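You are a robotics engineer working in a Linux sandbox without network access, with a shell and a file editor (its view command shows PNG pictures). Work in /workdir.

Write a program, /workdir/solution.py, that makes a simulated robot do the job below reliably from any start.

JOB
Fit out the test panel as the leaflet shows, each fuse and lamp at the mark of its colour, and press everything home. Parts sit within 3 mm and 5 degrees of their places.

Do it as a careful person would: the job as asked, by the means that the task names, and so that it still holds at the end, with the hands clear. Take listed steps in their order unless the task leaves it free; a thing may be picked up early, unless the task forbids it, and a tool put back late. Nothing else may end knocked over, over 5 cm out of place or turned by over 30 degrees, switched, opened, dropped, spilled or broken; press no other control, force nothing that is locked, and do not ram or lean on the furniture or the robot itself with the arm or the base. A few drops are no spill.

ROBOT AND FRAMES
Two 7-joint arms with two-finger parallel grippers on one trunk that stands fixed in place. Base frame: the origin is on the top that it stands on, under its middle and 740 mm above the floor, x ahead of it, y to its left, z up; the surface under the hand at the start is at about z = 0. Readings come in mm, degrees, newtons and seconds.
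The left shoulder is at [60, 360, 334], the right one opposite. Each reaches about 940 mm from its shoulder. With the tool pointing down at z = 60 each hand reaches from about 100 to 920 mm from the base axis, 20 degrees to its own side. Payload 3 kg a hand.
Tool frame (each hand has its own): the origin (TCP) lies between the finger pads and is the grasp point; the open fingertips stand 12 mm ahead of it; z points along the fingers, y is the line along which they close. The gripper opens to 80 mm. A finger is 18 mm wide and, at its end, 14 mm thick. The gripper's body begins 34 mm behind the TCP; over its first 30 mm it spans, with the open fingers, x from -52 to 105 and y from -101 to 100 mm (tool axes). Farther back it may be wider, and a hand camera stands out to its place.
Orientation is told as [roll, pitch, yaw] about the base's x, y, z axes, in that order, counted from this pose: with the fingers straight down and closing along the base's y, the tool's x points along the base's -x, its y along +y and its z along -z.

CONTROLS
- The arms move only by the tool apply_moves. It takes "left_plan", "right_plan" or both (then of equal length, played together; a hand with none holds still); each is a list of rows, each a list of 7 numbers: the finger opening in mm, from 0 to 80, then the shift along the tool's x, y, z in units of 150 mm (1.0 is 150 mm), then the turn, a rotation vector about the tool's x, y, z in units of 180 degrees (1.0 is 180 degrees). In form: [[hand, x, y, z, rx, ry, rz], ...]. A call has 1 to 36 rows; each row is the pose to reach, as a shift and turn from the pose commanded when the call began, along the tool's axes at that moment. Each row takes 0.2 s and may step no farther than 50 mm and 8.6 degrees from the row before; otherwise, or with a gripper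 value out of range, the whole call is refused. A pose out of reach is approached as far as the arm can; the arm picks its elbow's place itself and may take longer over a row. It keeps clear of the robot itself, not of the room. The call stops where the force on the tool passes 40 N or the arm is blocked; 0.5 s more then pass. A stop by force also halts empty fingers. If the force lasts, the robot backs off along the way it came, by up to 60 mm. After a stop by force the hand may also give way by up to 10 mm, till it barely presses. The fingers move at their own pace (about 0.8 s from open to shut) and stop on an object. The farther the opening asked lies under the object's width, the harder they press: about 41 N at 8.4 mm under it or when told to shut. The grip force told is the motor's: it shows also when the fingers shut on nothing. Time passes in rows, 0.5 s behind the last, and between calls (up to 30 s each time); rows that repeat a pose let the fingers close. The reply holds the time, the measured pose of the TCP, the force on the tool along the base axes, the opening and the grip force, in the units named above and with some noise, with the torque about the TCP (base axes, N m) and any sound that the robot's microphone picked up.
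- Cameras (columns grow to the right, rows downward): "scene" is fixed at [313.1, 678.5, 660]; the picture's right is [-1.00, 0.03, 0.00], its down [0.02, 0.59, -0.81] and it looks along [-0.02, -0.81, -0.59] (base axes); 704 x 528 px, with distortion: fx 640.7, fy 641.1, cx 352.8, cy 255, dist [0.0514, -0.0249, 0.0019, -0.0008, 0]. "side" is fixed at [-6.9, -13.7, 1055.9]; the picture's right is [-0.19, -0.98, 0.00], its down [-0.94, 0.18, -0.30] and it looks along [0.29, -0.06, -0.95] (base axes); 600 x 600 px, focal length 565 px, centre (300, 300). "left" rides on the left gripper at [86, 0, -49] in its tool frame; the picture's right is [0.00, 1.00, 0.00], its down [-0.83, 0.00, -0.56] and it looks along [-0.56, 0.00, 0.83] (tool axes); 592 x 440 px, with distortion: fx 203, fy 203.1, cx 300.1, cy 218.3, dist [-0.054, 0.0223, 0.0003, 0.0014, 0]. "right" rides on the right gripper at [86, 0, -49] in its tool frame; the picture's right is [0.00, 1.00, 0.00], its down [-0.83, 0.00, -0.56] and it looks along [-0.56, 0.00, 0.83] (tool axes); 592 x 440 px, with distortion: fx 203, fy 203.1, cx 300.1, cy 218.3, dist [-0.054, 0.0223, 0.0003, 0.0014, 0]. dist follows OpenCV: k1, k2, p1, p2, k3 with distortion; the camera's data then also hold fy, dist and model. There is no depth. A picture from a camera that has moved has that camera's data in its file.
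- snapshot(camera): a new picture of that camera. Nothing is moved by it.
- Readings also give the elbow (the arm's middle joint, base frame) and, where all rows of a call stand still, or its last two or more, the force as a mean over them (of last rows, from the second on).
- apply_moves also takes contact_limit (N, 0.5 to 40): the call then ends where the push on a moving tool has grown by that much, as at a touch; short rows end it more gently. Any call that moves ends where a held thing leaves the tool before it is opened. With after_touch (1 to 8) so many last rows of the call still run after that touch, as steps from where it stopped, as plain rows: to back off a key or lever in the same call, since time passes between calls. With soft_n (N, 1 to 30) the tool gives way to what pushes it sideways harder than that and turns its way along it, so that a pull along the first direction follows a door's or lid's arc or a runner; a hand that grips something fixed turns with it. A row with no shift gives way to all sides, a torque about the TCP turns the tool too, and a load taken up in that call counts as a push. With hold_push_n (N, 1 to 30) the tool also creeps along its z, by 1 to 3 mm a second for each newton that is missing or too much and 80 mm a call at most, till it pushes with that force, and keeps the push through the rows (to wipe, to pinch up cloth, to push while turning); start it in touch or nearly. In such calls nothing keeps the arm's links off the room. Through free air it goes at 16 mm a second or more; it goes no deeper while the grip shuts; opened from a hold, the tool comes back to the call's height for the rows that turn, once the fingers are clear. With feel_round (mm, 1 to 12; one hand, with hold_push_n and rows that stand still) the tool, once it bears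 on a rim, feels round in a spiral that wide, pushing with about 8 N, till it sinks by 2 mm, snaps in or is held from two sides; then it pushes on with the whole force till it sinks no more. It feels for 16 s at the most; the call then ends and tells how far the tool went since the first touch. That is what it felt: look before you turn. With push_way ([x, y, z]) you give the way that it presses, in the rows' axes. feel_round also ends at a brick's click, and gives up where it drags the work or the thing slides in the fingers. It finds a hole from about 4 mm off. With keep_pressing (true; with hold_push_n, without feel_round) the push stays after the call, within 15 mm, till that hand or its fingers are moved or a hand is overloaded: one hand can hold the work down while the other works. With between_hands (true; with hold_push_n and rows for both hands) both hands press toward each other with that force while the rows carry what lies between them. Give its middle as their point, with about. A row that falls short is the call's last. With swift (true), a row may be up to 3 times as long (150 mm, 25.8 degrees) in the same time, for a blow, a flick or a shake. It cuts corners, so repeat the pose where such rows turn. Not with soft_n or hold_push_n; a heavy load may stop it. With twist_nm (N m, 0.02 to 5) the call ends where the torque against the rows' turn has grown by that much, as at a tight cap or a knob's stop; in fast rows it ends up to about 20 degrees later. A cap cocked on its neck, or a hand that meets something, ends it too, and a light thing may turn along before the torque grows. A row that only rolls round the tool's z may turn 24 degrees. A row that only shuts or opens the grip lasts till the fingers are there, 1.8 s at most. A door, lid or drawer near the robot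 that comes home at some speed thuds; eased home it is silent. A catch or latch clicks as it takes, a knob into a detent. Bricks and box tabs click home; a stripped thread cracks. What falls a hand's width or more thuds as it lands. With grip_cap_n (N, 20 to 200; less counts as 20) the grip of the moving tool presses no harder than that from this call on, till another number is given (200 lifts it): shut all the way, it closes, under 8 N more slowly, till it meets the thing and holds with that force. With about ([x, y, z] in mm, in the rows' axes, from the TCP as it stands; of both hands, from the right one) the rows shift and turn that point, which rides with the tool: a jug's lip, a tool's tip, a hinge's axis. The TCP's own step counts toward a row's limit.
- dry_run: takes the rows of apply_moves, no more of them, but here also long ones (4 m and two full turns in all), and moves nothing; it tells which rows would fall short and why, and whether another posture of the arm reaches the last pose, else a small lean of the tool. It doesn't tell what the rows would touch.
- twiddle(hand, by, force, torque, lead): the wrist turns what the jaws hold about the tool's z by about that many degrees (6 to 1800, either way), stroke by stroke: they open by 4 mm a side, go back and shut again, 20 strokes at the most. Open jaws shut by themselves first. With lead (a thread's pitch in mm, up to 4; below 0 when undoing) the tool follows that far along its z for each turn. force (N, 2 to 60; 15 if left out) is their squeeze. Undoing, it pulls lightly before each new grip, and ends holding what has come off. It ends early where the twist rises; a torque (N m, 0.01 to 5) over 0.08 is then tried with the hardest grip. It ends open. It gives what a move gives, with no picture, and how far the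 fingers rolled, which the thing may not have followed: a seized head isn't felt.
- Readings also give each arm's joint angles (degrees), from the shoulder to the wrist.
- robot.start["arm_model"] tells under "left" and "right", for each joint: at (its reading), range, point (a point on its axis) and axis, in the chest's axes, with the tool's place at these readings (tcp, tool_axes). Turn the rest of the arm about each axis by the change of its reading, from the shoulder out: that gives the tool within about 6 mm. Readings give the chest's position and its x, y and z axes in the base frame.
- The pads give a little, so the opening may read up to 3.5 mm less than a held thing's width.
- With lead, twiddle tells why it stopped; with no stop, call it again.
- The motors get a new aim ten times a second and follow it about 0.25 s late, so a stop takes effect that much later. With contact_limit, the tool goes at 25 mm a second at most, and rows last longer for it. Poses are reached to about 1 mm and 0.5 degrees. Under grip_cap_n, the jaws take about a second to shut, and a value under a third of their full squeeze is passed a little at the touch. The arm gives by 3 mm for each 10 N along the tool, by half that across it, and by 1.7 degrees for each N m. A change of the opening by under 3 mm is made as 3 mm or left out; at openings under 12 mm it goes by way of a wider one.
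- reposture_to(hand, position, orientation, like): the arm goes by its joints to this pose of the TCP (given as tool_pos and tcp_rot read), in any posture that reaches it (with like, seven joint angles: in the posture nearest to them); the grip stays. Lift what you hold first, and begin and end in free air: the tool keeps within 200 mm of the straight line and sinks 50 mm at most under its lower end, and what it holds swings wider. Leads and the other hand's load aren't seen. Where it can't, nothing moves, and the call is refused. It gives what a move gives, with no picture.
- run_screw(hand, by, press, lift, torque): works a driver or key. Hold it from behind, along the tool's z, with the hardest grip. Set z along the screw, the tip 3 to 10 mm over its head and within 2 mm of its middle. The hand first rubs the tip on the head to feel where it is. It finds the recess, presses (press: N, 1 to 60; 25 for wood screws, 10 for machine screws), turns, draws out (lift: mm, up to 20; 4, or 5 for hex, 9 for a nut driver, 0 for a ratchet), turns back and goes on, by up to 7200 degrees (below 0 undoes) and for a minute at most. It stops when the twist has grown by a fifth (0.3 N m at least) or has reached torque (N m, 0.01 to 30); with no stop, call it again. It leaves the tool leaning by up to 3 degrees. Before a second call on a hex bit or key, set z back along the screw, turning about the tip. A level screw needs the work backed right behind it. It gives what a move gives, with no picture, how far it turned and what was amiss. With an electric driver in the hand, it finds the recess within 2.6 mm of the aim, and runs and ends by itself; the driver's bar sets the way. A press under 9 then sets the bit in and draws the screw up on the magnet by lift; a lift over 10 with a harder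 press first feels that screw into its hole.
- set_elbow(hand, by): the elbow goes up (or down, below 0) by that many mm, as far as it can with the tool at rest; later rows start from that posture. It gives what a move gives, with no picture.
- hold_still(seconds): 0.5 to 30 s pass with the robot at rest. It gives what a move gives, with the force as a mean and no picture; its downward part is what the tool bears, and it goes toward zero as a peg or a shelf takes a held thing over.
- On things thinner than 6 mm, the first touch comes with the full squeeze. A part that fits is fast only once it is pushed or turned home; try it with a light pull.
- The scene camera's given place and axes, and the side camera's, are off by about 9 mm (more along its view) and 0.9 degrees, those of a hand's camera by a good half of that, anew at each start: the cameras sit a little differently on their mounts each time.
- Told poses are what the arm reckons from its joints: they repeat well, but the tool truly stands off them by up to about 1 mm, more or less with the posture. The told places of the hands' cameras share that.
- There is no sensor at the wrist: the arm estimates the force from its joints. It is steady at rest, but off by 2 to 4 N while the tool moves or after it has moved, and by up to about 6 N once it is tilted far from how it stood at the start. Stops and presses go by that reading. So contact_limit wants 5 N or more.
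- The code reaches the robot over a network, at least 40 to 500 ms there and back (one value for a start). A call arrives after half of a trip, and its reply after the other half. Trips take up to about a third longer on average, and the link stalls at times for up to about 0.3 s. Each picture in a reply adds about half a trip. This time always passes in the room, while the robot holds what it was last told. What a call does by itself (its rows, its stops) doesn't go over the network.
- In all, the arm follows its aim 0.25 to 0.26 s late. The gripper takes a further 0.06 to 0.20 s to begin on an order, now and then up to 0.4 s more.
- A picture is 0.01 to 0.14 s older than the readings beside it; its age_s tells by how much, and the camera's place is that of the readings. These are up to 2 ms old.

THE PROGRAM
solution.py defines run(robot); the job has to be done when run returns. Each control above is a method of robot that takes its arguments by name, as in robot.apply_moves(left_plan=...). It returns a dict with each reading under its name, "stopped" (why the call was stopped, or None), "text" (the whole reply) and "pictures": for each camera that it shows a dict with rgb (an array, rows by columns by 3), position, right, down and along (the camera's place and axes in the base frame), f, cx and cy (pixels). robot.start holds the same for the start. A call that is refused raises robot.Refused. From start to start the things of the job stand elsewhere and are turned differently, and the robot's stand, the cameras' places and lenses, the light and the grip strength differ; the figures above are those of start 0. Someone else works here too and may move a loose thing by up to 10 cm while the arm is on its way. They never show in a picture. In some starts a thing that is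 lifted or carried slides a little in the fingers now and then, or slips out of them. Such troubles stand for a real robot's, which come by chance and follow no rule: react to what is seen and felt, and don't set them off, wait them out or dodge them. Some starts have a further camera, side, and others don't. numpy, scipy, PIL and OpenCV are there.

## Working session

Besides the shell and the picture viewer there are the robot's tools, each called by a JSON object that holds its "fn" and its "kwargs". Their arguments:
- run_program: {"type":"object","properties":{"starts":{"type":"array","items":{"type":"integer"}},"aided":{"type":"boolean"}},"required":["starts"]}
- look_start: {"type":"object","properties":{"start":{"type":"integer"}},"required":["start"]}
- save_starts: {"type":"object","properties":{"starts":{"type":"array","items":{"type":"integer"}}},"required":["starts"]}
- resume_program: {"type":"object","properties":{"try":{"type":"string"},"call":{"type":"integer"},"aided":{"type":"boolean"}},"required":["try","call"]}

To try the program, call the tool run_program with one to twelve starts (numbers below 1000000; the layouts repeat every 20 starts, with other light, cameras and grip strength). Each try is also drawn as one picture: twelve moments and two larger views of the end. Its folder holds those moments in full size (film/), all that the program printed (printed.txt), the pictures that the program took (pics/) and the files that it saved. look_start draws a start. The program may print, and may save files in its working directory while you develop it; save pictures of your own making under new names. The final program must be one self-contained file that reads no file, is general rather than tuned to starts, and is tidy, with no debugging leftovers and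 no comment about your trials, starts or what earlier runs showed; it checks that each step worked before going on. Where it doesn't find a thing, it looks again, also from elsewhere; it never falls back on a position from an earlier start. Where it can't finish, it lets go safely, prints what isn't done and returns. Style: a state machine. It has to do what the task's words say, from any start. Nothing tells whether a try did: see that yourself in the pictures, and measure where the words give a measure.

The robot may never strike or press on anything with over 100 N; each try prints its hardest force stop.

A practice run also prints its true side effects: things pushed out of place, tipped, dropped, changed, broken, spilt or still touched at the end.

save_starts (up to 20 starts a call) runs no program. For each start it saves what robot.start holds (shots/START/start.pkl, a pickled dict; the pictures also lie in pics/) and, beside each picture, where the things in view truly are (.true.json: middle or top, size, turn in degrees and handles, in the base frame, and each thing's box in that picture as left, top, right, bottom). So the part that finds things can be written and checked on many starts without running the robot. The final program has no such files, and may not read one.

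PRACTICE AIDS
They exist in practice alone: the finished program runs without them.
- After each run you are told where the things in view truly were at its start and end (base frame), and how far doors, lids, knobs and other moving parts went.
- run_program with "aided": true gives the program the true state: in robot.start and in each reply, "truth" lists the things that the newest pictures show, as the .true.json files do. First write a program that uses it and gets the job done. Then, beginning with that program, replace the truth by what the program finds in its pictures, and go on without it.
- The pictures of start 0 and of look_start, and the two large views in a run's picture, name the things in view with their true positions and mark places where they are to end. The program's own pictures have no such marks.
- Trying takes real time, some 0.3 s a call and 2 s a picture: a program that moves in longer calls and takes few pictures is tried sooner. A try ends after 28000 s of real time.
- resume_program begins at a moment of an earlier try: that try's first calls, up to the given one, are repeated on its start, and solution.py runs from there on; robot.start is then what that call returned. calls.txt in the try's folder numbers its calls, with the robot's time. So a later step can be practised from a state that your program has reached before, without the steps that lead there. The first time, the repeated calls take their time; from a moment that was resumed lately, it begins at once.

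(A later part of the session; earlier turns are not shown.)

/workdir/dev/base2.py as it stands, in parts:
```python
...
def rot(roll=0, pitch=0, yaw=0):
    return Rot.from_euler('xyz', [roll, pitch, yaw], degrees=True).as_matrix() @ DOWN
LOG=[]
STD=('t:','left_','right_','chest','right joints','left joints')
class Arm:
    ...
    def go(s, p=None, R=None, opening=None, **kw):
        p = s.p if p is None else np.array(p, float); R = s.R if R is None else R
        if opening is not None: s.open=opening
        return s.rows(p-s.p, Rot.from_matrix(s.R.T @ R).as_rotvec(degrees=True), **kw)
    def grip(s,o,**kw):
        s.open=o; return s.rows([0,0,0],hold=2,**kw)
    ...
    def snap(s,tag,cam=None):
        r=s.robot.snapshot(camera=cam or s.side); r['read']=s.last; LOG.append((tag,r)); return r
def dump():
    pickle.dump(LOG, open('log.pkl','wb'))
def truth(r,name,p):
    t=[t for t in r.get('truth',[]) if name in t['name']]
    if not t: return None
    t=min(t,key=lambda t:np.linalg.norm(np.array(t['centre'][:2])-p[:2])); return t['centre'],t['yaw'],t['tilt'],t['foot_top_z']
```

{"fn": "run_program", "kwargs": {"starts": [0], "aided": true}}

```text
start 0: the program ran to its end; ended at 604 s after 528 calls; force stops 0; side effects: none; picture: runs/007_start0/film.png
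truly, at the start (base frame, mm): big can capacitor middle [325.0, -355.0, 47.0], turned -90.0 degrees; small can capacitor middle [325.0, -435.0, 41.0], turned -90.0 degrees; red fuse middle [280.0, 159.0, 24.0], turned -90.0 degrees; yellow fuse middle [280.0, 94.0, 24.0], turned -90.0 degrees; blue fuse middle [280.0, 224.0, 24.0], turned -90.0 degrees; porcelain fuse cover middle [400.0, 225.0, 33.0], turned -90.0 degrees; porcelain fuse cover middle [400.0, 160.0, 33.0], turned -90.0 degrees; porcelain fuse cover middle [400.0, 95.0, 33.0], turned -90.0 degrees; red pilot lamp middle [205.0, 95.0, 31.0], turned -90.0 degrees; yellow pilot lamp middle [205.0, 225.0, 31.0], turned -90.0 degrees; blue pilot lamp middle [205.0, 160.0, 31.0], turned -90.0 degrees; mushroom knob middle [410.0, -395.0, 25.0], turned -90.0 degrees; plug-in relay middle [235.0, -355.0, 40.0], turned -90.0 degrees; plug-in relay middle [235.0, -435.0, 40.0], turned -90.0 degrees; test panel leaflet middle [599.0, -98.0, 133.0], turned -91.0 degrees; panel parts board middle [325.0, -120.0, 13.0], turned -90.0 degrees
truly, at the end (base frame, mm): big can capacitor middle [340.0, -178.0, 71.0], turned -90.0 degrees; small can capacitor middle [340.0, -242.0, 65.0], turned -90.0 degrees; red fuse middle [242.0, 2.0, 56.0], turned -90.0 degrees; yellow fuse middle [242.0, -56.0, 56.0], turned -90.0 degrees; blue fuse middle [242.0, -114.0, 56.0], turned -90.0 degrees; porcelain fuse cover middle [241.0, 2.0, 57.0], turned -90.0 degrees; porcelain fuse cover middle [241.0, -56.0, 57.0], turned -90.0 degrees; porcelain fuse cover middle [241.0, -114.0, 57.0], turned -90.0 degrees; red pilot lamp middle [339.0, 2.0, 56.0], turned -90.0 degrees; yellow pilot lamp middle [339.0, -56.0, 56.0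], turned -91.0 degrees; blue pilot lamp middle [339.0, -114.0, 56.0], turned -90.0 degrees; mushroom knob middle [371.0, -353.0, 25.0], turned -92.0 degrees; plug-in relay middle [219.0, -178.0, 65.0], turned -90.0 degrees; plug-in relay middle [219.0, -242.0, 65.0], turned -90.0 degrees; test panel middle [281.0, -120.0, 36.0], turned -90.0 degrees; panel parts board middle [326.0, -120.0, 13.0], turned -90.0 degrees
85. ] [0.4, -0.1, -15.3] F [ 0.2  0.6 -0.7] op 0.0 29.8 J [-28. -59.  95. 172.  90.  59.  -3.]
([370.0, -353.0, 25.0], -92.0, 0, [12.0, 38.0])
83.6:-0 82.7:-0 81.7:-0 80.7:-0 80.7:0 79.0:-0 77.9:-0 76.6:0 75.8:0 74.8:1 73.7:1 72.8:1 71.4:1 71.4:1 70.5:0 69.6:0 68.7:0 68.4:3 68.4:7 68.4:11 68.4:14 68.4:18 68.4:21 68.4:25 68.4:28
in t 517.3 [ 278.2 -209.7   68.4] [0.4, -0.2, -15.3] F [-6.2  1.8 27.6] op 0.0 30.2 J [-32. -58. 100. 170.  94.  57.  -5.]
([370.0, -353.0, 25.0], -92.0, 0, [12.0, 38.0])
===== relay
   ! ["right hand out of reach, approached as far as the arm can: row 3 (row 3: the arm would meet the robot's body; short by 8.0 mm and 2.0 degrees)"]
at t 527.8 [ 235.1 -355.2   56.9] [0.3, 28.1, 0.1] F [-0.9 -1.7  0.5] op 42.9 0.1 J [-72. -49. 101. 170.  66.  66. -44.]
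grip t 529.4 [ 234.7 -355.4   57.1] [0.2, 27.7, 0.1] F [-0.6 -1.3  1. ] op 27.0 41.6 J [-71. -49. 101. 170.  66.  66. -44.]
lift t 532.1 [ 234.2 -354.3  164.9] [-0.2, 28.1, -0.2] F [-1.6 -0.2 -1.9] op 27.0 41.0 J [-51. -62.  68. 172.  46.  86. -38.]
([235.0, -354.0, 148.0], -90.0, 0, [121.0, 175.0])
over t 536.7 [ 217.7 -178.7   95.9] [0.2, 28.3, 0.2] F [-1.   0.  -0.1] op 27.0 41.1 J [-37. -61.  90. 163.  73.  90. -16.]
([218.0, -178.0, 79.0], -90.0, 1, [51.0, 106.0])
   ! ['heard: snap']
95.1:0 93.8:0 92.9:1 91.8:2 91.3:3 91.0:3 90.0:5 89.5:6 88.0:6 87.7:7 87.5:10 86.8:13 86.6:15 86.3:17 83.3:13 82.2:11 82.0:14 82.0:18 82.0:20 82.0:24 82.0:28 81.9:31
in t 563.3 [ 219.3 -178.6   81.9] [0.1, 28.4, 0.1] F [-9.3 -1.1 31.4] op 27.0 41.1 J [-39. -61.  94. 162.  76.  88. -17.]
([219.0, -178.0, 65.0], -90.0, 1, [38.0, 92.0])
===== relay
at t 574.3 [ 234.9 -434.9   57. ] [0.5, 28.0, 0.6] F [-1.5 -0.5 -0.3] op 42.0 0.2 J [-94. -39. 102. 170.  53.  50. -52.]
grip t 575.8 [ 234.9 -434.8   57. ] [0.4, 28.0, 0.6] F [-1.4 -0.4 -0. ] op 27.0 41.5 J [-94. -39. 102. 170.  53.  50. -52.]
lift t 578.5 [ 234.6 -435.3  164.6] [-0.1, 27.9, -0.1] F [-0.3  0.2 -1.4] op 27.0 41.2 J [-68. -56.  67. 172.  38.  76. -49.]
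([235.0, -435.0, 147.0], -90.0, 0, [120.0, 174.0])
over t 583.2 [ 217.9 -241.5   95.7] [-0.2, 28.0, -0.2] F [-1.5  0.  -1.5] op 27.0 40.5 J [-40. -58.  88. 169.  69.  84. -23.]
([219.0, -241.0, 79.0], -90.0, 0, [51.0, 106.0])
   ! ['heard: snap']
93.6:0 92.0:1 90.8:3 89.7:6 88.1:8 87.3:12 86.2:16 82.9:13 81.8:16 81.7:24 81.7:32
in t 596.5 [ 218.5 -242.4   81.7] [0.1, 28.0, 0.3] F [-4.8 -0.4 30.8] op 27.0 41.1 J [-43. -57.  92. 169.  72.  82. -25.]
([219.0, -242.0, 65.0], -90.0, 0, [38.0, 92.0])
```

```bash
cd /workdir; cat $(ls -d runs/* | tail -1)/printed.txt | sed 's/ J \[.*//' | grep -v "^lift\|^at"
```

```text
===== red fuse
grip t 12.0 [279.7 159.4  30.8] [-0.4, 15.0, -0.1] F [-2.3 -0.7  0.9] op 12.8 40.9
([280.0, 159.0, 123.0], -90.0, 10, [115.0, 131.0])
over t 19.1 [239.4   2.1  71.9] [0.1, 15.0, 0.0] F [-1.4  0.5  1.4] op 12.8 41.2
([240.0, 2.0, 65.0], -90.0, 10, [57.0, 73.0])
   ! ['heard: snap']
71.3:-1 70.2:-1 69.5:-0 69.0:1 68.2:3 67.8:4 67.7:7 67.6:12 67.6:14 67.3:17 67.2:17 62.6:9 62.6:11 62.5:14 62.5:17 62.5:21 62.4:24 62.4:27 62.3:30
in t 42.4 [240.7   1.9  62.3] [-0.1, 15.1, -0.2] F [-9.4  4.  31.3] op 12.8 40.9
([241.0, 2.0, 56.0], -90.0, 10, [48.0, 64.0])
===== yellow fuse
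grip t 53.8 [280.   94.2  30.2] [0.0, 15.2, 0.3] F [-2.8 -0.1 -0.1] op 12.8 40.3
([280.0, 95.0, 125.0], -90.0, 12, [116.0, 133.0])
over t 60.9 [240.3 -55.6  72. ] [0.1, 14.9, 0.0] F [-3.2 -0.4  1.2] op 12.8 41.2
([241.0, -55.0, 66.0], -90.0, 12, [57.0, 74.0])
   ! ['heard: snap']
69.9:0 69.0:1 67.7:3 67.1:7 64.8:8 63.3:9 62.1:10 62.0:16 62.0:21 61.9:27 61.8:33
in t 74.3 [240.8 -56.4  61.8] [0.0, 14.9, 0.0] F [-8.2 10.4 34.4] op 12.8 40.5
([241.0, -56.0, 56.0], -90.0, 11, [48.0, 64.0])
===== blue fuse
grip t 86.9 [280.5 224.2  30.4] [-0.3, 14.9, -0.1] F [-2.4 -0.7  1.6] op 12.8 41.0
([280.0, 224.0, 124.0], -90.0, 13, [115.0, 132.0])
over t 94.7 [ 240.2 -114.2   71.6] [-0.3, 15.1, 0.0] F [-3.   0.2  0.6] op 12.8 40.8
([240.0, -114.0, 65.0], -90.0, 12, [57.0, 74.0])
   ! ['heard: snap']
70.2:0 68.5:2 67.8:4 67.1:8 64.8:8 63.3:8 62.3:10 62.2:16 62.2:21 62.2:27 62.1:30
in t 108.0 [ 241.1 -114.4   62.1] [-0.4, 15.0, -0.1] F [-6.8  9.6 30.2] op 12.8 41.5
([241.0, -114.0, 56.0], -90.0, 12, [48.0, 64.0])
===== cover
grip t 119.8 [400.2  95.6  45.3] [0.1, 15.1, -0.1] F [-2.6  0.8  1. ] op 33.9 41.2
([399.0, 95.0, 118.0], -90.0, 0, [97.0, 139.0])
over t 127.2 [ 239.5 -113.7   95.2] [0.0, 15.1, 0.0] F [-1.5 -0.3 -0.7] op 33.9 41.3
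([239.0, -114.0, 83.0], -90.0, 0, [62.0, 104.0])
   ! ['heard: snap']
95.3:0 93.9:0 92.7:0 91.6:1 90.4:0 89.8:0 88.3:0 87.8:0 86.4:0 85.1:0 84.2:0 83.0:0 82.8:0 81.3:0 80.3:0 79.3:0 77.9:0 77.2:0 75.8:1 74.9:0 73.6:0 72.7:0 71.4:-0 70.9:-0 70.8:3 70.8:6 70.7:9 70.7:11 70.6:14 70.6:17 69.7:18 69.6:20 69.6:23 69.6:27 69.6:29
in t 169.4 [ 240.2 -114.5   69.6] [0.1, 15.2, -0.1] F [-8.9 10.7 28.6] op 33.9 41.5
([240.0, -114.0, 57.0], -90.0, 0, [36.0, 78.0])
===== cover
grip t 182.5 [400.5 160.7  44.5] [-0.4, 15.2, -0.2] F [-3.1  0.2 -0.7] op 33.9 41.1
([400.0, 161.0, 119.0], -90.0, 1, [98.0, 140.0])
over t 189.8 [240.  -55.8  95.9] [0.2, 14.6, 0.2] F [-2.  -0.2  0. ] op 33.9 41.1
([240.0, -56.0, 84.0], -90.0, 1, [63.0, 106.0])
   ! ['heard: snap']
94.3:0 92.6:1 90.1:-0 88.2:0 86.5:0 84.5:0 82.4:-0 81.1:-0 78.7:-1 77.2:-0 74.8:-1 72.6:-1 70.6:-1 70.2:3 70.0:8 69.9:13 68.9:15 68.9:24 68.9:29
in t 212.7 [240.5 -56.3  68.9] [0.0, 14.7, 0.2] F [-5.5  9.  29.5] op 33.9 40.2
([240.0, -56.0, 57.0], -90.0, 0, [36.0, 78.0])
===== cover
grip t 225.2 [399.4 225.   45. ] [0.2, 15.1, 0.1] F [-0.2  0.1  0.7] op 33.9 41.1
([399.0, 225.0, 118.0], -90.0, 0, [97.0, 139.0])
over t 232.7 [239.8   1.8  95.7] [-0.1, 15.4, 0.0] F [-2.5  0.7 -0.3] op 33.9 40.6
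([240.0, 2.0, 84.0], -90.0, 0, [62.0, 105.0])
   ! ['heard: snap']
94.3:0 92.4:1 90.6:0 88.5:0 86.5:1 84.6:1 82.7:1 80.5:0 78.4:0 76.4:-0 74.0:-0 72.6:-0 70.5:1 70.4:6 70.5:12 70.4:15 69.4:20 69.4:25 69.4:32
in t 255.6 [240.3   1.7  69.4] [0.2, 15.2, 0.1] F [-7.6  8.2 31.4] op 33.9 40.9
([240.0, 2.0, 57.0], -90.0, 0, [36.0, 78.0])
===== red pilot
   ! ["stopped in row 2 (left hand): the force on the tool changed by as much as was asked; the commanded pose now lies on the row's line, as far along as the tool got"]
grip t 267.3 [205.7  94.3  52.9] [0.1, 24.9, 0.1] F [-1.   0.1 -1.4] op 20.0 41.0
([205.0, 94.0, 108.0], -90.0, 2, [89.0, 128.0])
over t 274.4 [338.1   2.   85. ] [-0.1, 25.1, 0.1] F [-2.6  1.4  0. ] op 20.0 41.2
([338.0, 2.0, 64.0], -90.0, 1, [44.0, 83.0])
   ! ['heard: snap']
83.9:0 83.2:-0 82.1:-0 81.0:-0 80.1:-0 79.1:0 78.6:2 78.6:3 78.5:6 78.4:9 78.4:12 77.3:13 77.3:16 77.3:20 77.3:23 77.3:25 77.2:28 76.1:28 76.1:28 75.0:28
in t 298.6 [339.2   1.3  75. ] [-0.1, 25.0, 0.0] F [-5.9  2.7 28.5] op 20.0 40.8
([338.0, 2.0, 56.0], -90.0, 0, [37.0, 75.0])
===== blue pilot
grip t 310.1 [204.4 160.   43.6] [-0.2, 25.0, 0.0] F [-2.4 -0.7  0.1] op 20.6 40.6
([206.0, 160.0, 118.0], -90.0, 0, [98.0, 137.0])
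over t 317.8 [ 337.7 -114.3   85.9] [0.1, 24.9, 0.2] F [-0.6  0.1  0.4] op 20.6 40.8
([339.0, -114.0, 74.0], -90.0, 0, [55.0, 93.0])
   ! ['heard: snap']
83.9:-0 81.6:1 79.9:1 77.6:0 75.7:-0 73.6:-0 71.2:-0 69.4:-1 69.3:2 69.2:7 69.1:12 68.1:16 68.1:21 68.1:27 66.6:29
in t 335.9 [ 337.7 -114.5   66.6] [0.0, 25.1, 0.1] F [-8.7  7.8 29.4] op 20.6 41.0
([339.0, -114.0, 56.0], -90.0, 0, [37.0, 75.0])
===== yellow pilot
grip t 348.8 [204.9 225.   43.8] [-0.4, 24.9, 0.2] F [-2.6  0.3  0.6] op 20.6 41.4
([206.0, 225.0, 119.0], -90.0, 0, [99.0, 138.0])
over t 356.6 [337.9 -56.8  85.4] [0.0, 25.0, -0.3] F [-2.   1.2  0.8] op 20.6 40.9
([339.0, -56.0, 73.0], -91.0, 0, [54.0, 92.0])
   ! ['heard: snap']
83.5:-0 81.4:-0 79.2:-0 77.0:-0 75.1:-0 73.2:0 71.3:0 69.9:1 69.8:6 69.7:11 68.5:15 68.4:21 68.4:27 67.8:30
in t 373.5 [337.8 -56.9  67.8] [-0.1, 25.2, -0.4] F [-9.8  5.4 31.1] op 20.6 41.6
([339.0, -56.0, 56.0], -91.0, 0, [37.0, 75.0])
===== small can
grip t 388.5 [ 324.8 -435.5   54. ] [-0.2, 15.3, 0.1] F [1.  0.6 0.8] op 25.2 41.3
([325.0, -435.0, 152.0], -90.0, 1, [123.0, 181.0])
over t 396.2 [ 337.8 -242.5   96.7] [0.1, 14.7, 0.2] F [ 0.6 -0.2 -0.2] op 25.2 41.0
([339.0, -242.0, 84.0], -90.0, 1, [55.0, 113.0])
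95.9:-0 95.0:-1 93.8:-0 92.7:-1 91.6:-1 91.2:2 89.7:-0 88.4:-1 87.4:-0 86.5:0 85.1:-0 83.9:0 83.5:0 82.2:0 80.8:-0 80.3:-0 79.5:-1 78.1:0 77.8:3 77.8:4 77.7:9 77.7:13 77.7:16 77.6:19 77.7:23 77.6:26 77.6:29
in t 428.8 [ 339.3 -242.3   77.6] [0.1, 14.8, 0.2] F [-8.7 -2.2 29.2] op 25.2 40.4
([339.0, -242.0, 65.0], -90.0, 0, [36.0, 94.0])
===== big can
grip t 440.8 [ 324.8 -355.3   64.2] [0.1, 14.6, 0.1] F [-0.3 -0.8 -0.4] op 34.5 40.7
([325.0, -355.0, 148.0], -90.0, 0, [113.0, 183.0])
over t 447.9 [ 337.5 -178.2  106.7] [0.0, 14.9, 0.0] F [ 0.5 -0.2 -1.2] op 34.5 41.0
([338.0, -178.0, 90.0], -90.0, 0, [55.0, 125.0])
104.8:0 103.6:0 101.7:0 99.4:-0 97.4:0 95.6:0 93.5:-0 91.2:1 89.4:1 88.1:3 88.1:8 88.0:14 88.0:20 88.0:27 87.9:33
in t 466.0 [ 338.8 -178.    87.9] [0.0, 14.8, 0.0] F [-8.7 -4.7 31.9] op 34.5 41.0
([339.0, -178.0, 71.0], -90.0, 0, [36.0, 106.0])
===== knob
grip t 478.5 [ 410.2 -394.5   36.5] [0.0, 0.1, -14.8] F [-0.5  0.6  0.8] op 0.0 29.5
([370.0, -353.0, 25.0], -92.0, 0, [12.0, 38.0])
over t 487.1 [ 278.4 -209.7   85. ] [0.4, -0.1, -15.3] F [ 0.2  0.6 -0.7] op 0.0 29.8
([370.0, -353.0, 25.0], -92.0, 0, [12.0, 38.0])
83.6:-0 82.7:-0 81.7:-0 80.7:-0 80.7:0 79.0:-0 77.9:-0 76.6:0 75.8:0 74.8:1 73.7:1 72.8:1 71.4:1 71.4:1 70.5:0 69.6:0 68.7:0 68.4:3 68.4:7 68.4:11 68.4:14 68.4:18 68.4:21 68.4:25 68.4:28
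in t 517.3 [ 278.2 -209.7   68.4] [0.4, -0.2, -15.3] F [-6.2  1.8 27.6] op 0.0 30.2
([370.0, -353.0, 25.0], -92.0, 0, [12.0, 38.0])
===== relay
   ! ["right hand out of reach, approached as far as the arm can: row 3 (row 3: the arm would meet the robot's body; short by 8.0 mm and 2.0 degrees)"]
grip t 529.4 [ 234.7 -355.4   57.1] [0.2, 27.7, 0.1] F [-0.6 -1.3  1. ] op 27.0 41.6
([235.0, -354.0, 148.0], -90.0, 0, [121.0, 175.0])
over t 536.7 [ 217.7 -178.7   95.9] [0.2, 28.3, 0.2] F [-1.   0.  -0.1] op 27.0 41.1
([218.0, -178.0, 79.0], -90.0, 1, [51.0, 106.0])
   ! ['heard: snap']
95.1:0 93.8:0 92.9:1 91.8:2 91.3:3 91.0:3 90.0:5 89.5:6 88.0:6 87.7:7 87.5:10 86.8:13 86.6:15 86.3:17 83.3:13 82.2:11 82.0:14 82.0:18 82.0:20 82.0:24 82.0:28 81.9:31
in t 563.3 [ 219.3 -178.6   81.9] [0.1, 28.4, 0.1] F [-9.3 -1.1 31.4] op 27.0 41.1
([219.0, -178.0, 65.0], -90.0, 1, [38.0, 92.0])
===== relay
grip t 575.8 [ 234.9 -434.8   57. ] [0.4, 28.0, 0.6] F [-1.4 -0.4 -0. ] op 27.0 41.5
([235.0, -435.0, 147.0], -90.0, 0, [120.0, 174.0])
over t 583.2 [ 217.9 -241.5   95.7] [-0.2, 28.0, -0.2] F [-1.5  0.  -1.5] op 27.0 40.5
([219.0, -241.0, 79.0], -90.0, 0, [51.0, 106.0])
   ! ['heard: snap']
93.6:0 92.0:1 90.8:3 89.7:6 88.1:8 87.3:12 86.2:16 82.9:13 81.8:16 81.7:24 81.7:32
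in t 596.5 [ 218.5 -242.4   81.7] [0.1, 28.0, 0.3] F [-4.8 -0.4 30.8] op 27.0 41.1
([219.0, -242.0, 65.0], -90.0, 0, [38.0, 92.0])
```

```bash
cd /workdir; python3 -c "
import pickle,cv2,numpy as np
L=pickle.load(open('runs/007_start0/log.pkl','rb'))
prev=None
for tag,r in L:
    k=[(t['centre'],t['yaw']) for t in r['truth'] if 'knob' in t['name']]
    p=[(t['centre'],t['yaw']) for t in r['truth'] if t['name']=='test panel']
    if k and k!=prev: print(tag,r['read']['t'],k,p); prev=k
D=dict((t,r) for t,r in L[::-1])
def im(t):
    p=list(D[t]['pictures'].values())[0]['rgb'][::-1,::-1,::-1]
    return cv2.resize(p[20:260,146:446],None,fx=1.5,fy=1.5,interpolation=cv2.INTER_CUBIC)
rows=[np.hstack([im(n+' '+s) for s in ('pre','held','over','done')]) for n in ('red fuse','cover','blue pilot','small can','relay')]
cv2.imwrite('pics/a.png',np.vstack(rows))
"
```

```text
red fuse pre 7.6 [([410.0, -395.0, 25.0], -90.0)] [([280.0, -120.0, 36.0], -90.0)]
small can done 432.5 [([411.0, -395.0, 25.0], -90.0)] [([281.0, -120.0, 36.0], -90.0)]
knob pre 473.8 [([370.0, -353.0, 25.0], -92.0)] [([281.0, -120.0, 36.0], -90.0)]
relay done 600.2 [([371.0, -353.0, 25.0], -92.0)] [([281.0, -120.0, 36.0], -90.0)]
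```

View /workdir/pics/a.png

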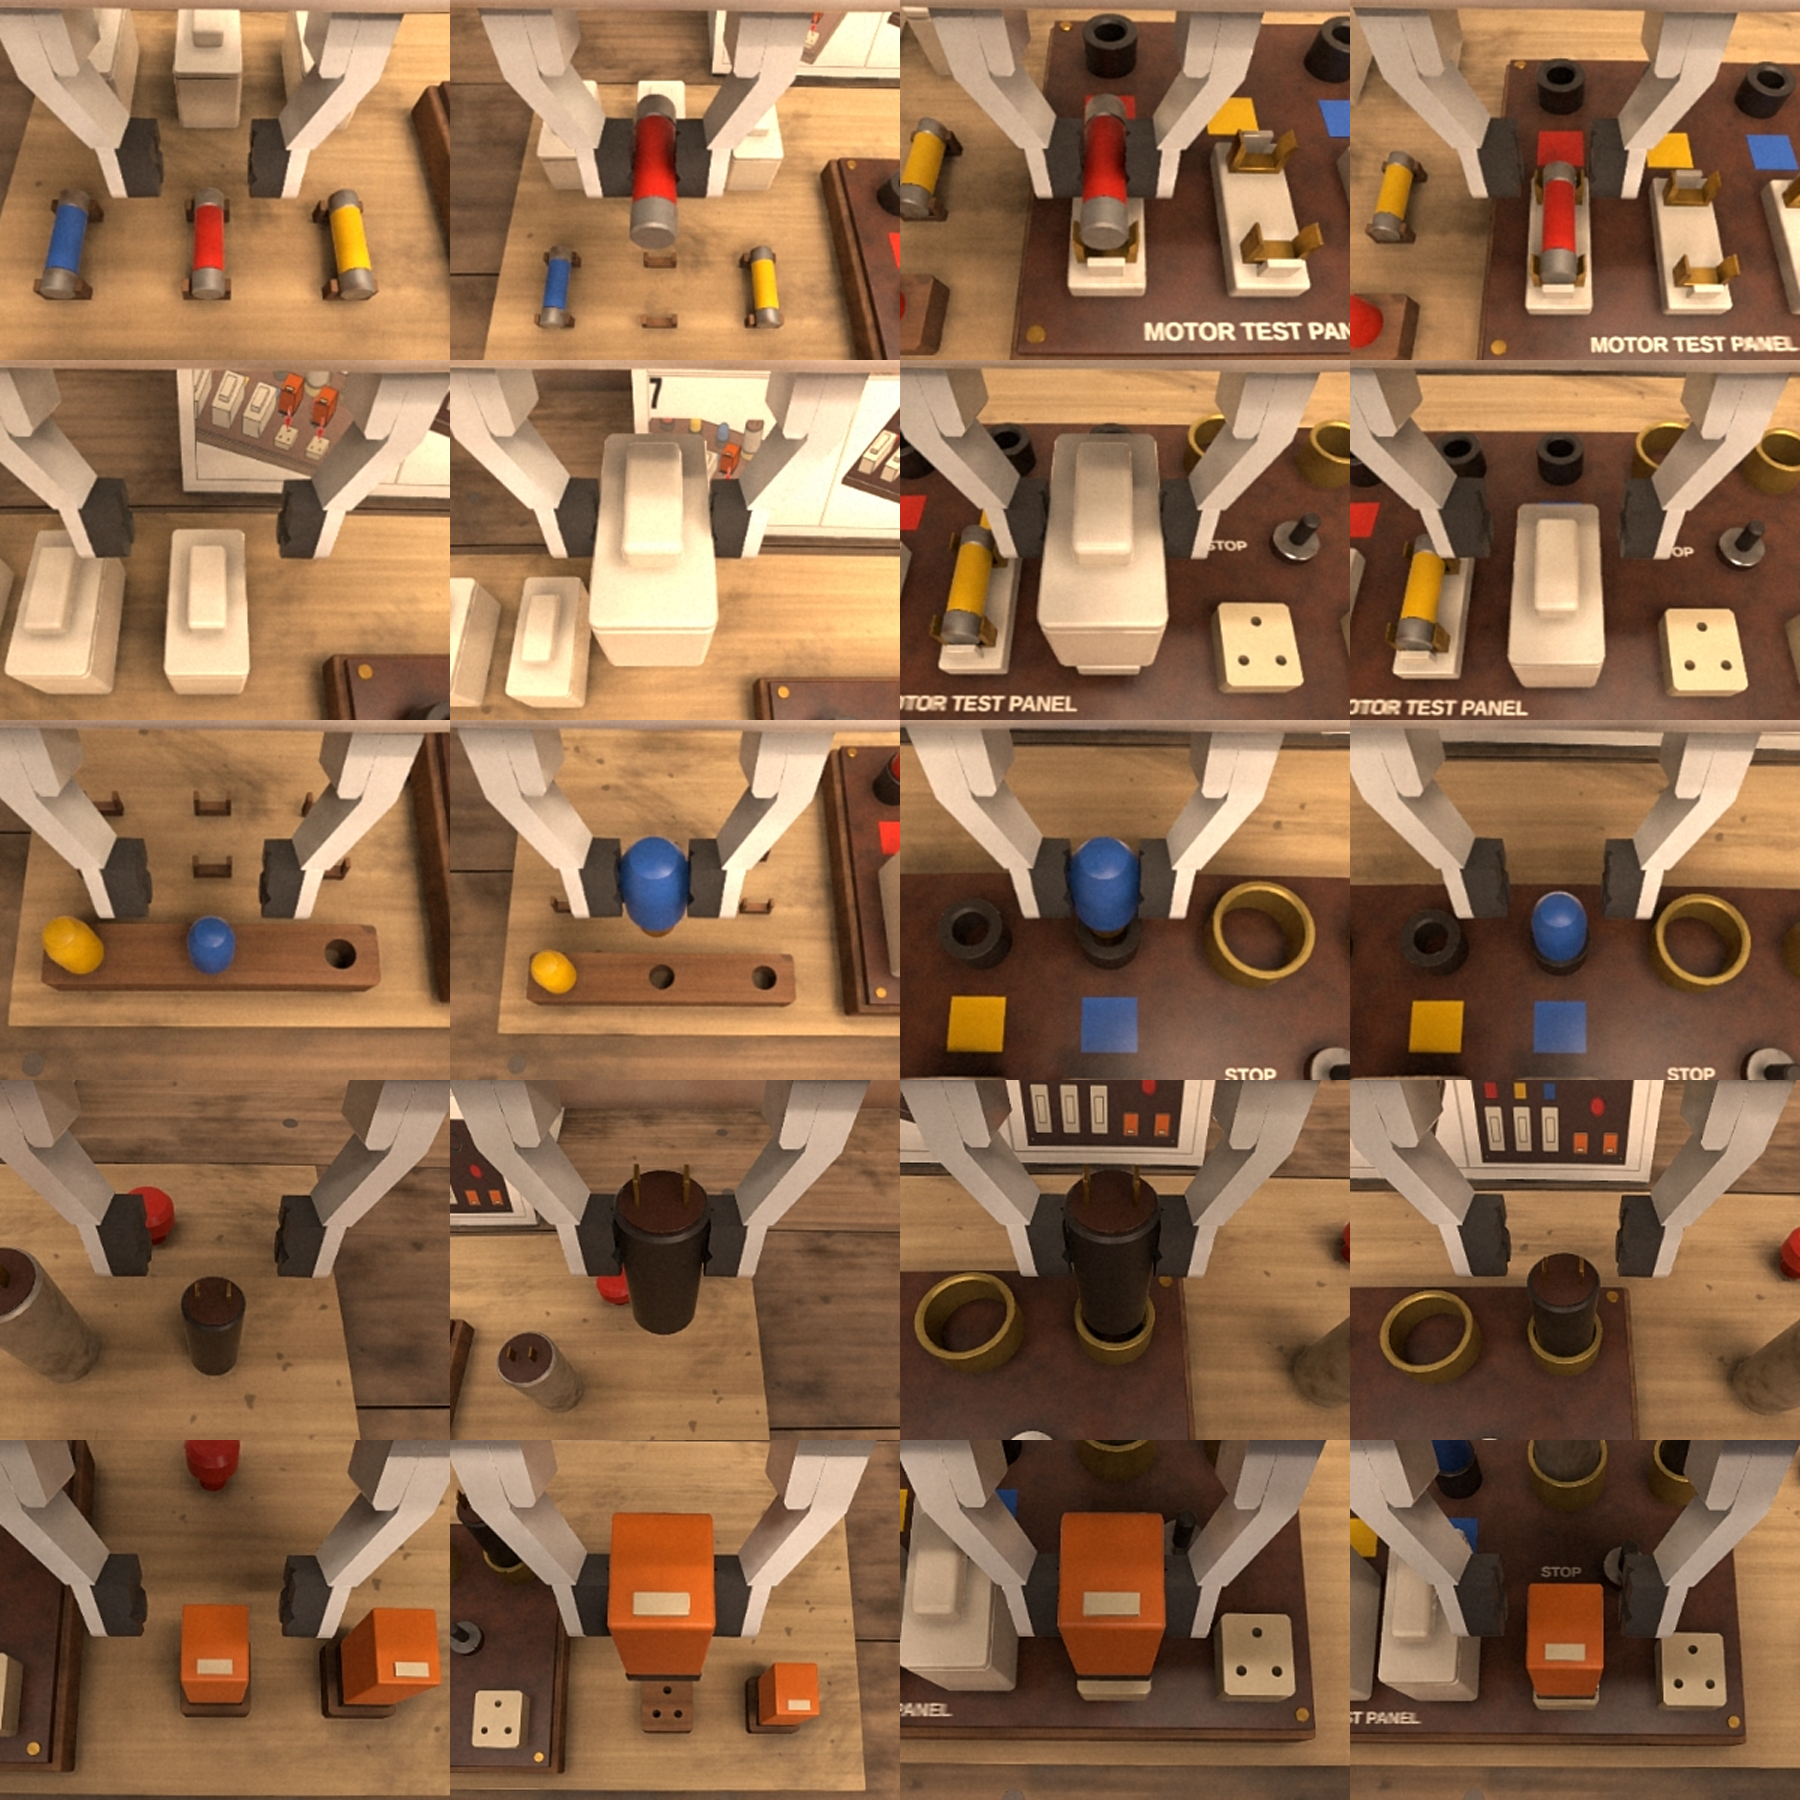

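```bash
cd /workdir; cat > dev/e6.py <<'EOF'
def run(robot):
    L=Arm(robot,'left'); R=Arm(robot,'right')
    rng=np.random.default_rng(int(abs(L.p[0]*10)))
    R.go([450,-450,300]); L.go([400,160,260]); L.snap('a','side'); L.snap('b')
    jobs=[(L,'red fuse',[280,159.3,30.5],14,15,0,[240,2],62.3,10),
          (L,'yellow fuse',[280,94.3,30.5],14,15,0,[240,-56],62.3,10),
          (L,'blue fuse',[280,224.3,30.5],14,15,0,[240,-114],62.3,10),
          (L,'cover',[400,95,45],34,15,0,[240,-114],69,27),
          (L,'cover',[400,160,45],34,15,0,[240,-56],69,27),
          (L,'cover',[400,225,45],34,15,0,[240,2],69,27),
          (L,'red pilot',[205,95,43],22,5,-20,[338,2],67,17),
          (L,'blue pilot',[205,160,44],22,25,0,[338,-114],68,17),
          (L,'yellow pilot',[205,225,44],22,25,0,[338,-56],68,17),
          (R,'small can',[325,-435,54],26,15,0,[338,-242],78,19),
          (R,'big can',[325,-355,64],35,15,0,[338,-178],88,19),
          (R,'knob',[410,-395,37],32,0,-15,[278,-210],67,18),
          (R,'relay',[235,-355,57],28,30,0,[218,-178],82,14),
          (R,'relay',[235,-435,57],28,30,0,[218,-242],82,14)]
    for A,name,p,w,pitch,yaw,q,zh,dz in jobs:
        if name=='small can': L.go([400,250,250],rot()); R.go([400,-400,200])
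        print('=====',name); p=np.array(p,float); RR=rot(0,pitch,yaw); H=130 if A is L else 165
        A.go([*A.p[:2],H]); A.go([*p[:2],H-15],RR,opening=w+14); r=A.snap(name+' pre')
        for k in range(3):
            t=truth(A.last if k else r,name,p)
            if t and np.linalg.norm(t[0][:2]-p[:2])>1.1: print('MOVED',k,t); p[:2]=t[0][:2]; A.go([*p[:2],A.p[2]],RR)
            A.go(p+[0,0,(45,14,14)[k]],RR,step=25)
        A.go(p,RR,step=6,contact_limit=10)
        A.grip(0); w0=A.w; t0=truth(A.last,name,p); rel0=np.array(t0[0])-A.p
        A.rows([0,0,20],step=8); A.go([*p[:2],H],RR); t1=truth(A.last,name,A.p); w1=A.w
        rel1=np.array(t1[0])-A.p
        off=rng.normal(size=2); off*=rng.choice([1.0,1.5,2.0])/np.linalg.norm(off); q=np.array(q)+off
        A.go([*q,H],RR); A.go([*q,zh+dz+4],RR,step=20); A.go([*q,zh+dz],RR); t2=truth(A.last,name,A.p)
        print('rel',rel0.round(1),t0[1:3],w0,'|',rel1.round(1),t1[1:3],w1,'|',(np.array(t2[0])-A.p).round(1),t2[1:3],A.w,'off',off.round(1))
        if A.w<5: A.snap(name+' lost'); A.snap(name+' lost','side'); A.grip(50); continue
        A.rows([0,0,-dz],step=2.5,contact_limit=6); print('touch',(A.p-[*q,zh]).round(1),A.F.round(1),A.last['t'])
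        way=[float(v) for v in A.R.T@[0,0,-1]]
        A.rows([0,0,0],hold=11,hold_push_n=22,push_way=way,soft_n=3); print('push',(A.p-[*q,zh]).round(1),A.F.round(1),A.last['t'],A.last[A.side+'_tcp_rot'])
        if A.p[2]>zh+2:
            A.rows([0,0,A.p[2]*0+3]); A.rows([0,0,0],hold=2,hold_push_n=22,push_way=way,feel_round=3); print('feel',(A.p-[*q,zh]).round(1),A.F.round(1),A.last['t'])
        A.grip(w+8); A.rows([0,0,40],step=15); print(truth(A.last,name,A.p),truth(A.last,'test panel',np.array([280,-120]))[:2])
    R.go([*R.p[:2],170]); R.go([400,-400,250]); robot.snapshot(camera='scene')
    dump()
EOF
sed -i "s/STD=('t:',/STD=('stopped in row','t:',/" dev/base2.py
cat dev/base2.py dev/e6.py > solution.py
```

```text
(no output)
```

{"fn": "run_program", "kwargs": {"starts": [1], "aided": true}}

```text
start 1: the program ran to its end; ended at 436 s after 257 calls; force stops 0; side effects: none; picture: runs/008_start1/film.png
truly, at the start (base frame, mm): big can capacitor middle [325.0, -355.0, 47.0], turned -90.0 degrees; small can capacitor middle [325.0, -435.0, 41.0], turned -90.0 degrees; red fuse middle [280.0, 159.0, 24.0], turned -90.0 degrees; yellow fuse middle [280.0, 94.0, 24.0], turned -90.0 degrees; blue fuse middle [280.0, 224.0, 24.0], turned -90.0 degrees; porcelain fuse cover middle [400.0, 225.0, 33.0], turned -90.0 degrees; porcelain fuse cover middle [400.0, 160.0, 33.0], turned -90.0 degrees; porcelain fuse cover middle [400.0, 95.0, 33.0], turned -90.0 degrees; red pilot lamp middle [205.0, 95.0, 31.0], turned -90.0 degrees; yellow pilot lamp middle [205.0, 225.0, 31.0], turned -90.0 degrees; blue pilot lamp middle [205.0, 160.0, 31.0], turned -90.0 degrees; mushroom knob middle [410.0, -395.0, 25.0], turned -90.0 degrees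; plug-in relay middle [235.0, -355.0, 40.0], turned -90.0 degrees; plug-in relay middle [235.0, -435.0, 40.0], turned -90.0 degrees; test panel leaflet middle [595.0, -129.0, 133.0], turned -90.0 degrees; panel parts board middle [325.0, -120.0, 13.0], turned -90.0 degrees
truly, at the end (base frame, mm): big can capacitor middle [339.0, -179.0, 71.0], turned -90.0 degrees; small can capacitor middle [338.0, -243.0, 65.0], turned -89.0 degrees; red fuse middle [239.0, 1.0, 56.0], turned -90.0 degrees; yellow fuse middle [238.0, -57.0, 59.0], turned -91.0 degrees; blue fuse middle [241.0, -115.0, 56.0], turned -90.0 degrees; porcelain fuse cover middle [240.0, 1.0, 57.0], turned -90.0 degrees; porcelain fuse cover middle [241.0, -57.0, 59.0], turned -90.0 degrees; porcelain fuse cover middle [240.0, -115.0, 57.0], turned -90.0 degrees; red pilot lamp middle [338.0, 1.0, 56.0], turned -93.0 degrees; yellow pilot lamp middle [338.0, -57.0, 56.0], turned -90.0 degrees; blue pilot lamp middle [338.0, -115.0, 56.0], turned -90.0 degrees; mushroom knob middle [278.0, -211.0, 59.0], turned -90.0 degrees; plug-in relay middle [218.0, -179.0, 65.0], turned -90.0 degrees; plug-in relay middle [218.0, -243.0, 65.0], turned -90.0 degrees; test panel leaflet middle [595.0, -129.0, 133.0], turned -90.0 degrees; test panel middle [280.0, -121.0, 36.0], turned -90.0 degrees
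1  0.1 11.5] [0.4 0.3 1.4] 242.1
   ! ['heard: snap']
push [-0.1  1.3 -0.5] [-0.8  2.8 16.1] 245.3 [-0.1, 24.7, 0.1]
([338.0, -115.0, 56.0], -90.0, 0, [37.0, 75.0]) ([280.0, -121.0, 36.0], -90.0)
===== yellow pilot
rel [  0.4  -0.7 -12. ] (-90.0, 1) 20.8 | [  0.9  -0.4 -12.2] (-90.0, 1) 20.8 | [  0.5  -1.2 -12.7] (-90.0, 1) 20.8 off [ 1.  -1.7]
touch [ 0.5 -0.6 13.3] [ 0.8 -0.1  0. ] 270.6
   ! ['heard: snap']
push [-1.   1.4  0. ] [-1.5  2.  15.7] 273.8 [0.3, 25.2, 0.6]
([338.0, -57.0, 56.0], -90.0, 0, [37.0, 75.0]) ([280.0, -121.0, 36.0], -90.0)
===== small can
rel [  0.3   0.7 -13.1] (-90.0, 0) 25.0 | [  0.5   0.8 -12.8] (-90.0, 0) 25.0 | [ -0.3   0.8 -13.6] (-90.0, 0) 25.0 off [1.9 0.7]
touch [-0.3 -0.4 15.5] [-1.5  0.9  0.5] 301.7
push [-0.6 -2.   0.1] [-2.7  0.1 15.3] 304.9 [-0.1, 16.2, 0.5]
([339.0, -243.0, 65.0], -89.0, 0, [36.0, 94.0]) ([280.0, -121.0, 36.0], -90.0)
===== big can
rel [ -0.9   0.8 -16.5] (-90.0, 0) 34.2 | [ -0.6   0.  -16.4] (-90.0, 0) 34.2 | [ -0.9   0.4 -16.4] (-90.0, 0) 34.2 off [-0.1  2. ]
touch [ 0.4 -0.8 15.3] [-2.8  1.7 -1.3] 328.5
push [ 2.3 -3.8 -0.8] [-2.8 -1.2 13.8] 331.7 [0.4, 15.4, 0.2]
([339.0, -179.0, 71.0], -90.0, 0, [36.0, 106.0]) ([280.0, -121.0, 36.0], -90.0)
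===== knob
rel [  0.8   1.3 -11.7] (-90.0, 0) 30.0 | [  0.5   0.4 -13.3] (-90.0, 0) 30.0 | [  0.7  -0.2 -13.8] (-90.0, 0) 30.0 off [-0.8 -0.6]
touch [ 0.3 -0.   7. ] [0.4 2.6 2.6] 358.1
   ! ['heard: snap']
push [ 0.6 -0.   5.5] [-2.3  1.2 20.1] 361.3 [0.2, -0.2, -15.5]
   ! ['the right tool went since the first touch: [0.1, -0.1, 0.0]']
feel [ 0.6 -0.   5.5] [-0.8  2.3 11.4] 367.8
([278.0, -211.0, 59.0], -90.0, 0, [46.0, 72.0]) ([280.0, -121.0, 36.0], -90.0)
===== relay
rel [  0.7  -0.7 -16.8] (-90.0, 0) 27.0 | [  1.1   0.2 -16.8] (-90.0, 0) 27.0 | [  1.2  -0.3 -17.1] (-90.0, 0) 27.0 off [-0.5  1.4]
touch [ 0.4 -0.1 10.4] [-1.1 -0.8  1.4] 391.5
push [ 0.7 -0.2 10.4] [-3.2 -1.8 20.2] 394.7 [-0.1, 30.3, 0.1]
   ! ['the right tool went since the first touch: [-0.5, -2.1, -10.4]', 'heard: snap']
feel [ 0.1 -2.2 -0.1] [-0.8  0.6 10.4] 400.8
([218.0, -179.0, 65.0], -90.0, 0, [38.0, 92.0]) ([280.0, -121.0, 36.0], -90.0)
===== relay
rel [  0.   -0.1 -17.2] (-90.0, 0) 27.0 | [  0.4   0.  -17.4] (-90.0, 0) 27.0 | [ -0.1   0.  -17.5] (-90.0, 0) 27.0 off [-0.6 -0.8]
touch [ 0.1 -0.1 10.4] [-1.5  1.5 -1.1] 424.6
   ! ['heard: snap']
push [0.6 0.  0.1] [-1.5  2.  15.3] 427.8 [-0.1, 30.2, 0.0]
([218.0, -243.0, 65.0], -90.0, 0, [38.0, 92.0]) ([280.0, -121.0, 36.0], -90.0)
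```

```bash
cd /workdir; cat $(ls -d runs/* | tail -1)/printed.txt | head -75 | cut -c1-330
```

```text
===== red fuse
rel [ 0.5 -0.8 -6.6] (-90.0, 9) 12.8 | [ 0.7 -0.5 -6.7] (-90.0, 9) 12.8 | [ 0.1 -0.6 -6.1] (-90.0, 9) 12.8 off [-1.6  1.2]
touch [ 0.6 -0.4  5.4] [0.2 0.9 0.4] 24.6
   ! ['heard: snap']
push [ 0.5 -0.2 -0.1] [-1.5  2.9 18.6] 27.8 [0.0, 15.0, 0.2]
([239.0, 2.0, 56.0], -90.0, 9, [48.0, 64.0]) ([280.0, -120.0, 36.0], -90.0)
===== yellow fuse
rel [-1.  -0.7 -6.2] (-90.0, 9) 12.8 | [-0.4 -0.1 -5.8] (-90.0, 9) 12.8 | [-1.5 -1.  -5.8] (-90.0, 9) 12.8 off [-1.9 -0.7]
touch [0.3 0.6 6. ] [ 1.6  0.3 -1.3] 51.0
push [0.9 0.4 1.8] [-0.9  2.7 19.2] 54.2 [-0.7, 15.3, -0.2]
([238.0, -57.0, 59.0], -91.0, 11, [48.0, 70.0]) ([280.0, -121.0, 36.0], -90.0)
===== blue fuse
rel [ 0.1 -0.7 -5.8] (-90.0, 10) 12.8 | [ 0.4  0.1 -6.8] (-90.0, 11) 12.8 | [-0.4 -0.8 -6.5] (-90.0, 11) 12.8 off [ 0.4 -1.5]
touch [0.4 0.9 6.8] [ 1.7  2.5 -1.1] 79.0
   ! ['heard: snap']
push [ 0.5  1.  -0.1] [-0.7  3.  17.9] 82.3 [-0.4, 14.8, 0.3]
([241.0, -115.0, 56.0], -90.0, 11, [48.0, 64.0]) ([280.0, -121.0, 36.0], -90.0)
===== cover
rel [ -0.8  -0.1 -12.2] (-90.0, 0) 34.0 | [ -1.   -0.3 -11.8] (-89.0, 0) 34.0 | [ -1.   -0.6 -17.1] (-90.0, 1) 33.8 off [1.9 0.5]
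touch [ 0.9  0.2 15. ] [1.3 1.1 1.9] 106.7
push [-0.1 -1.2  4.8] [-0.3  1.9 16.3] 109.9 [0.4, 14.4, -0.2]
   ! ['the left tool went since the first touch: [-1.3, 0.3, -1.0]', 'heard: snap']
feel [-1.4 -1.1  4. ] [0.2 0.8 8.8] 118.5
([240.0, -115.0, 57.0], -90.0, 0, [36.0, 78.0]) ([280.0, -121.0, 36.0], -90.0)
===== cover
rel [  0.3   0.1 -12.7] (-90.0, 0) 34.0 | [  1.   -0.3 -12.7] (-90.0, 1) 34.0 | [  0.5  -0.7 -12.2] (-90.0, 0) 34.0 off [-0.2  1. ]
touch [ 0.3 -0.5 10.4] [ 0.7 -0.2  1.4] 143.3
push [ 1.5 -1.4  2.5] [-1.4  0.3 16.6] 146.5 [-0.1, 15.6, -0.4]
   ! ['the left tool went since the first touch: [-0.3, -0.6, 0.2]']
feel [ 1.1 -2.2  2.6] [1.2 0.6 9. ] 154.2
([241.0, -58.0, 59.0], -90.0, 3, [36.0, 82.0]) ([280.0, -121.0, 36.0], -90.0)
===== cover
rel [  0.1  -0.1 -12.1] (-90.0, 0) 34.0 | [  0.3  -0.2 -11.8] (-90.0, 0) 34.0 | [ -0.4  -0.6 -12.3] (-90.0, 0) 34.0 off [ 1.7 -1. ]
touch [0.2 0.3 9.8] [0.8 0.2 1.2] 179.1
push [ 3.1 -0.1  4.6] [ 1.8  2.1 17.9] 182.3 [0.1, 15.7, 0.0]
   ! ['the left tool went since the first touch: [-4.7, 0.6, -5.0]', 'heard: snap']
feel [-1.6  0.7 -0.6] [-0.8  2.1  9.9] 191.9
([240.0, 1.0, 57.0], -90.0, 0, [36.0, 78.0]) ([280.0, -121.0, 36.0], -90.0)
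===== red pilot
rel [  0.7  -1.5 -12.7] (-90.0, 0) 20.5 | [  0.2  -0.2 -12.6] (-90.0, 0) 20.5 | [  0.5  -0.8 -12.6] (-91.0, 0) 20.5 off [ 0.8 -1.3]
touch [ 0.1 -0.5 14. ] [-1.1  0.  -0.6] 214.7
   ! ['heard: snap']
push [-1.3  0.9  0.3] [-3.   2.3 15.9] 217.9 [-0.1, 4.8, -20.1]
([338.0, 1.0, 56.0], -93.0, 0, [37.0, 75.0]) ([280.0, -121.0, 36.0], -90.0)
===== blue pilot
rel [ -0.2  -0.4 -12.2] (-90.0, 0) 20.5 | [ -0.3  -0.1 -11.7] (-90.0, 1) 20.5 | [ -0.5  -0.9 -11.9] (-90.0, 0) 20.5 off [ 0.3 -1.5]
touch [ 0.1  0.1 11.5] [0.4 0.3 1.4] 242.1
   ! ['heard: snap']
push [-0.1  1.3 -0.5] [-0.8  2.8 16.1] 245.3 [-0.1, 24.7, 0.1]
([338.0, -115.0, 56.0], -90.0, 0, [37.0, 75.0]) ([280.0, -121.0, 36.0], -90.0)
===== yellow pilot
rel [  0.4  -0.7 -12. ] (-90.0, 1) 20.8 | [  0.9  -0.4 -12.2] (-90.0, 1) 20.8 | [  0.5  -1.2 -12.7] (-90.0, 1) 20.8 off [ 1.  -1.7]
touch [ 0.5 -0.6 13.3] [ 0.8 -0.1  0. ] 270.6
   ! ['heard: snap']
push [-1.   1.4  0. ] [-1.5  2.  15.7] 273.8 [0.3, 25.2, 0.6]
([338.0, -57.0, 56.0], -90.0, 0, [37.0, 75.0]) ([280.0, -121.0, 36.0], -90.0)
===== small can
rel [  0.3   0.7 -13.1] (-90.0, 0) 25.0 | [  0.5   0.8 -12.8] (-90.0, 0) 25.0 | [ -0.3   0.8 -13.6] (-90.0, 0) 25.0 off [1.9 0.7]
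touch [-0.3 -0.4 15.5] [-1.5  0.9  0.5] 301.7
push [-0.6 -2.   0.1] [-2.7  0.1 15.3] 304.9 [-0.1, 16.2, 0.5]
([339.0, -243.0, 65.0], -89.0, 0, [36.0, 94.0]) ([280.0, -121.0, 36.0], -90.0)
===== big can
rel [ -0.9   0.8 -16.5] (-90.0, 0) 34.2 | [ -0.6   0.  -16.4] (-90.0, 0) 34.2 | [ -0.9   0.4 -16.4] (-90.0, 0) 34.2 off [-0.1  2. ]
touch [ 0.4 -0.8 15.3] [-2.8  1.7 -1.3] 328.5
push [ 2.3 -3.8 -0.8] [-2.8 -1.2 13.8] 331.7 [0.4, 15.4, 0.2]
([339.0, -179.0, 71.0], -90.0, 0, [36.0, 106.0]) ([280.0, -121.0, 36.0], -90.0)
===== knob
rel [  0.8   1.3 -11.7] (-90.0, 0) 30.0 | [  0.5   0.4 -13.3] (-90.0, 0) 30.0 | [  0.7  -0.2 -13.8] (-90.0, 0) 30.0 off [-0.8 -0.6]
touch [ 0.3 -0.   7. ] [0.4 2.6 2.6] 358.1
   ! ['heard: snap']
push [ 0.6 -0.   5.5] [-2.3  1.2 20.1] 361.3 [0.2, -0.2, -15.5]
   ! ['the right tool went since the first touch: [0.1, -0.1, 0.0]']
feel [ 0.6 -0.   5.5] [-0.8  2.3 11.4] 367.8
([278.0, -211.0, 59.0], -90.0, 0, [46.0, 72.0]) ([280.0, -121.0, 36.0], -90.0)
===== relay
```

```bash
cd /workdir; python3 - <<'EOF'
s=open('dev/e6.py').read()
s=s.replace("rng.choice([1.0,1.5,2.0])","0.3").replace("[278,-210],67,18","[278,-210],71,14")
s=s.replace("r=A.snap(name+' pre')","r=A.last if truth(A.last,name,p) and name not in('small can','knob') else A.snap(name+' pre')")
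s=s.replace("A.rows([0,0,40],step=15); print","A.rows([0,0,40],step=15); print('end',end=' '); print")
open('dev/e7.py','w').write(s)
EOF
cat dev/base2.py dev/e7.py > solution.py
```

```text
(no output)
```

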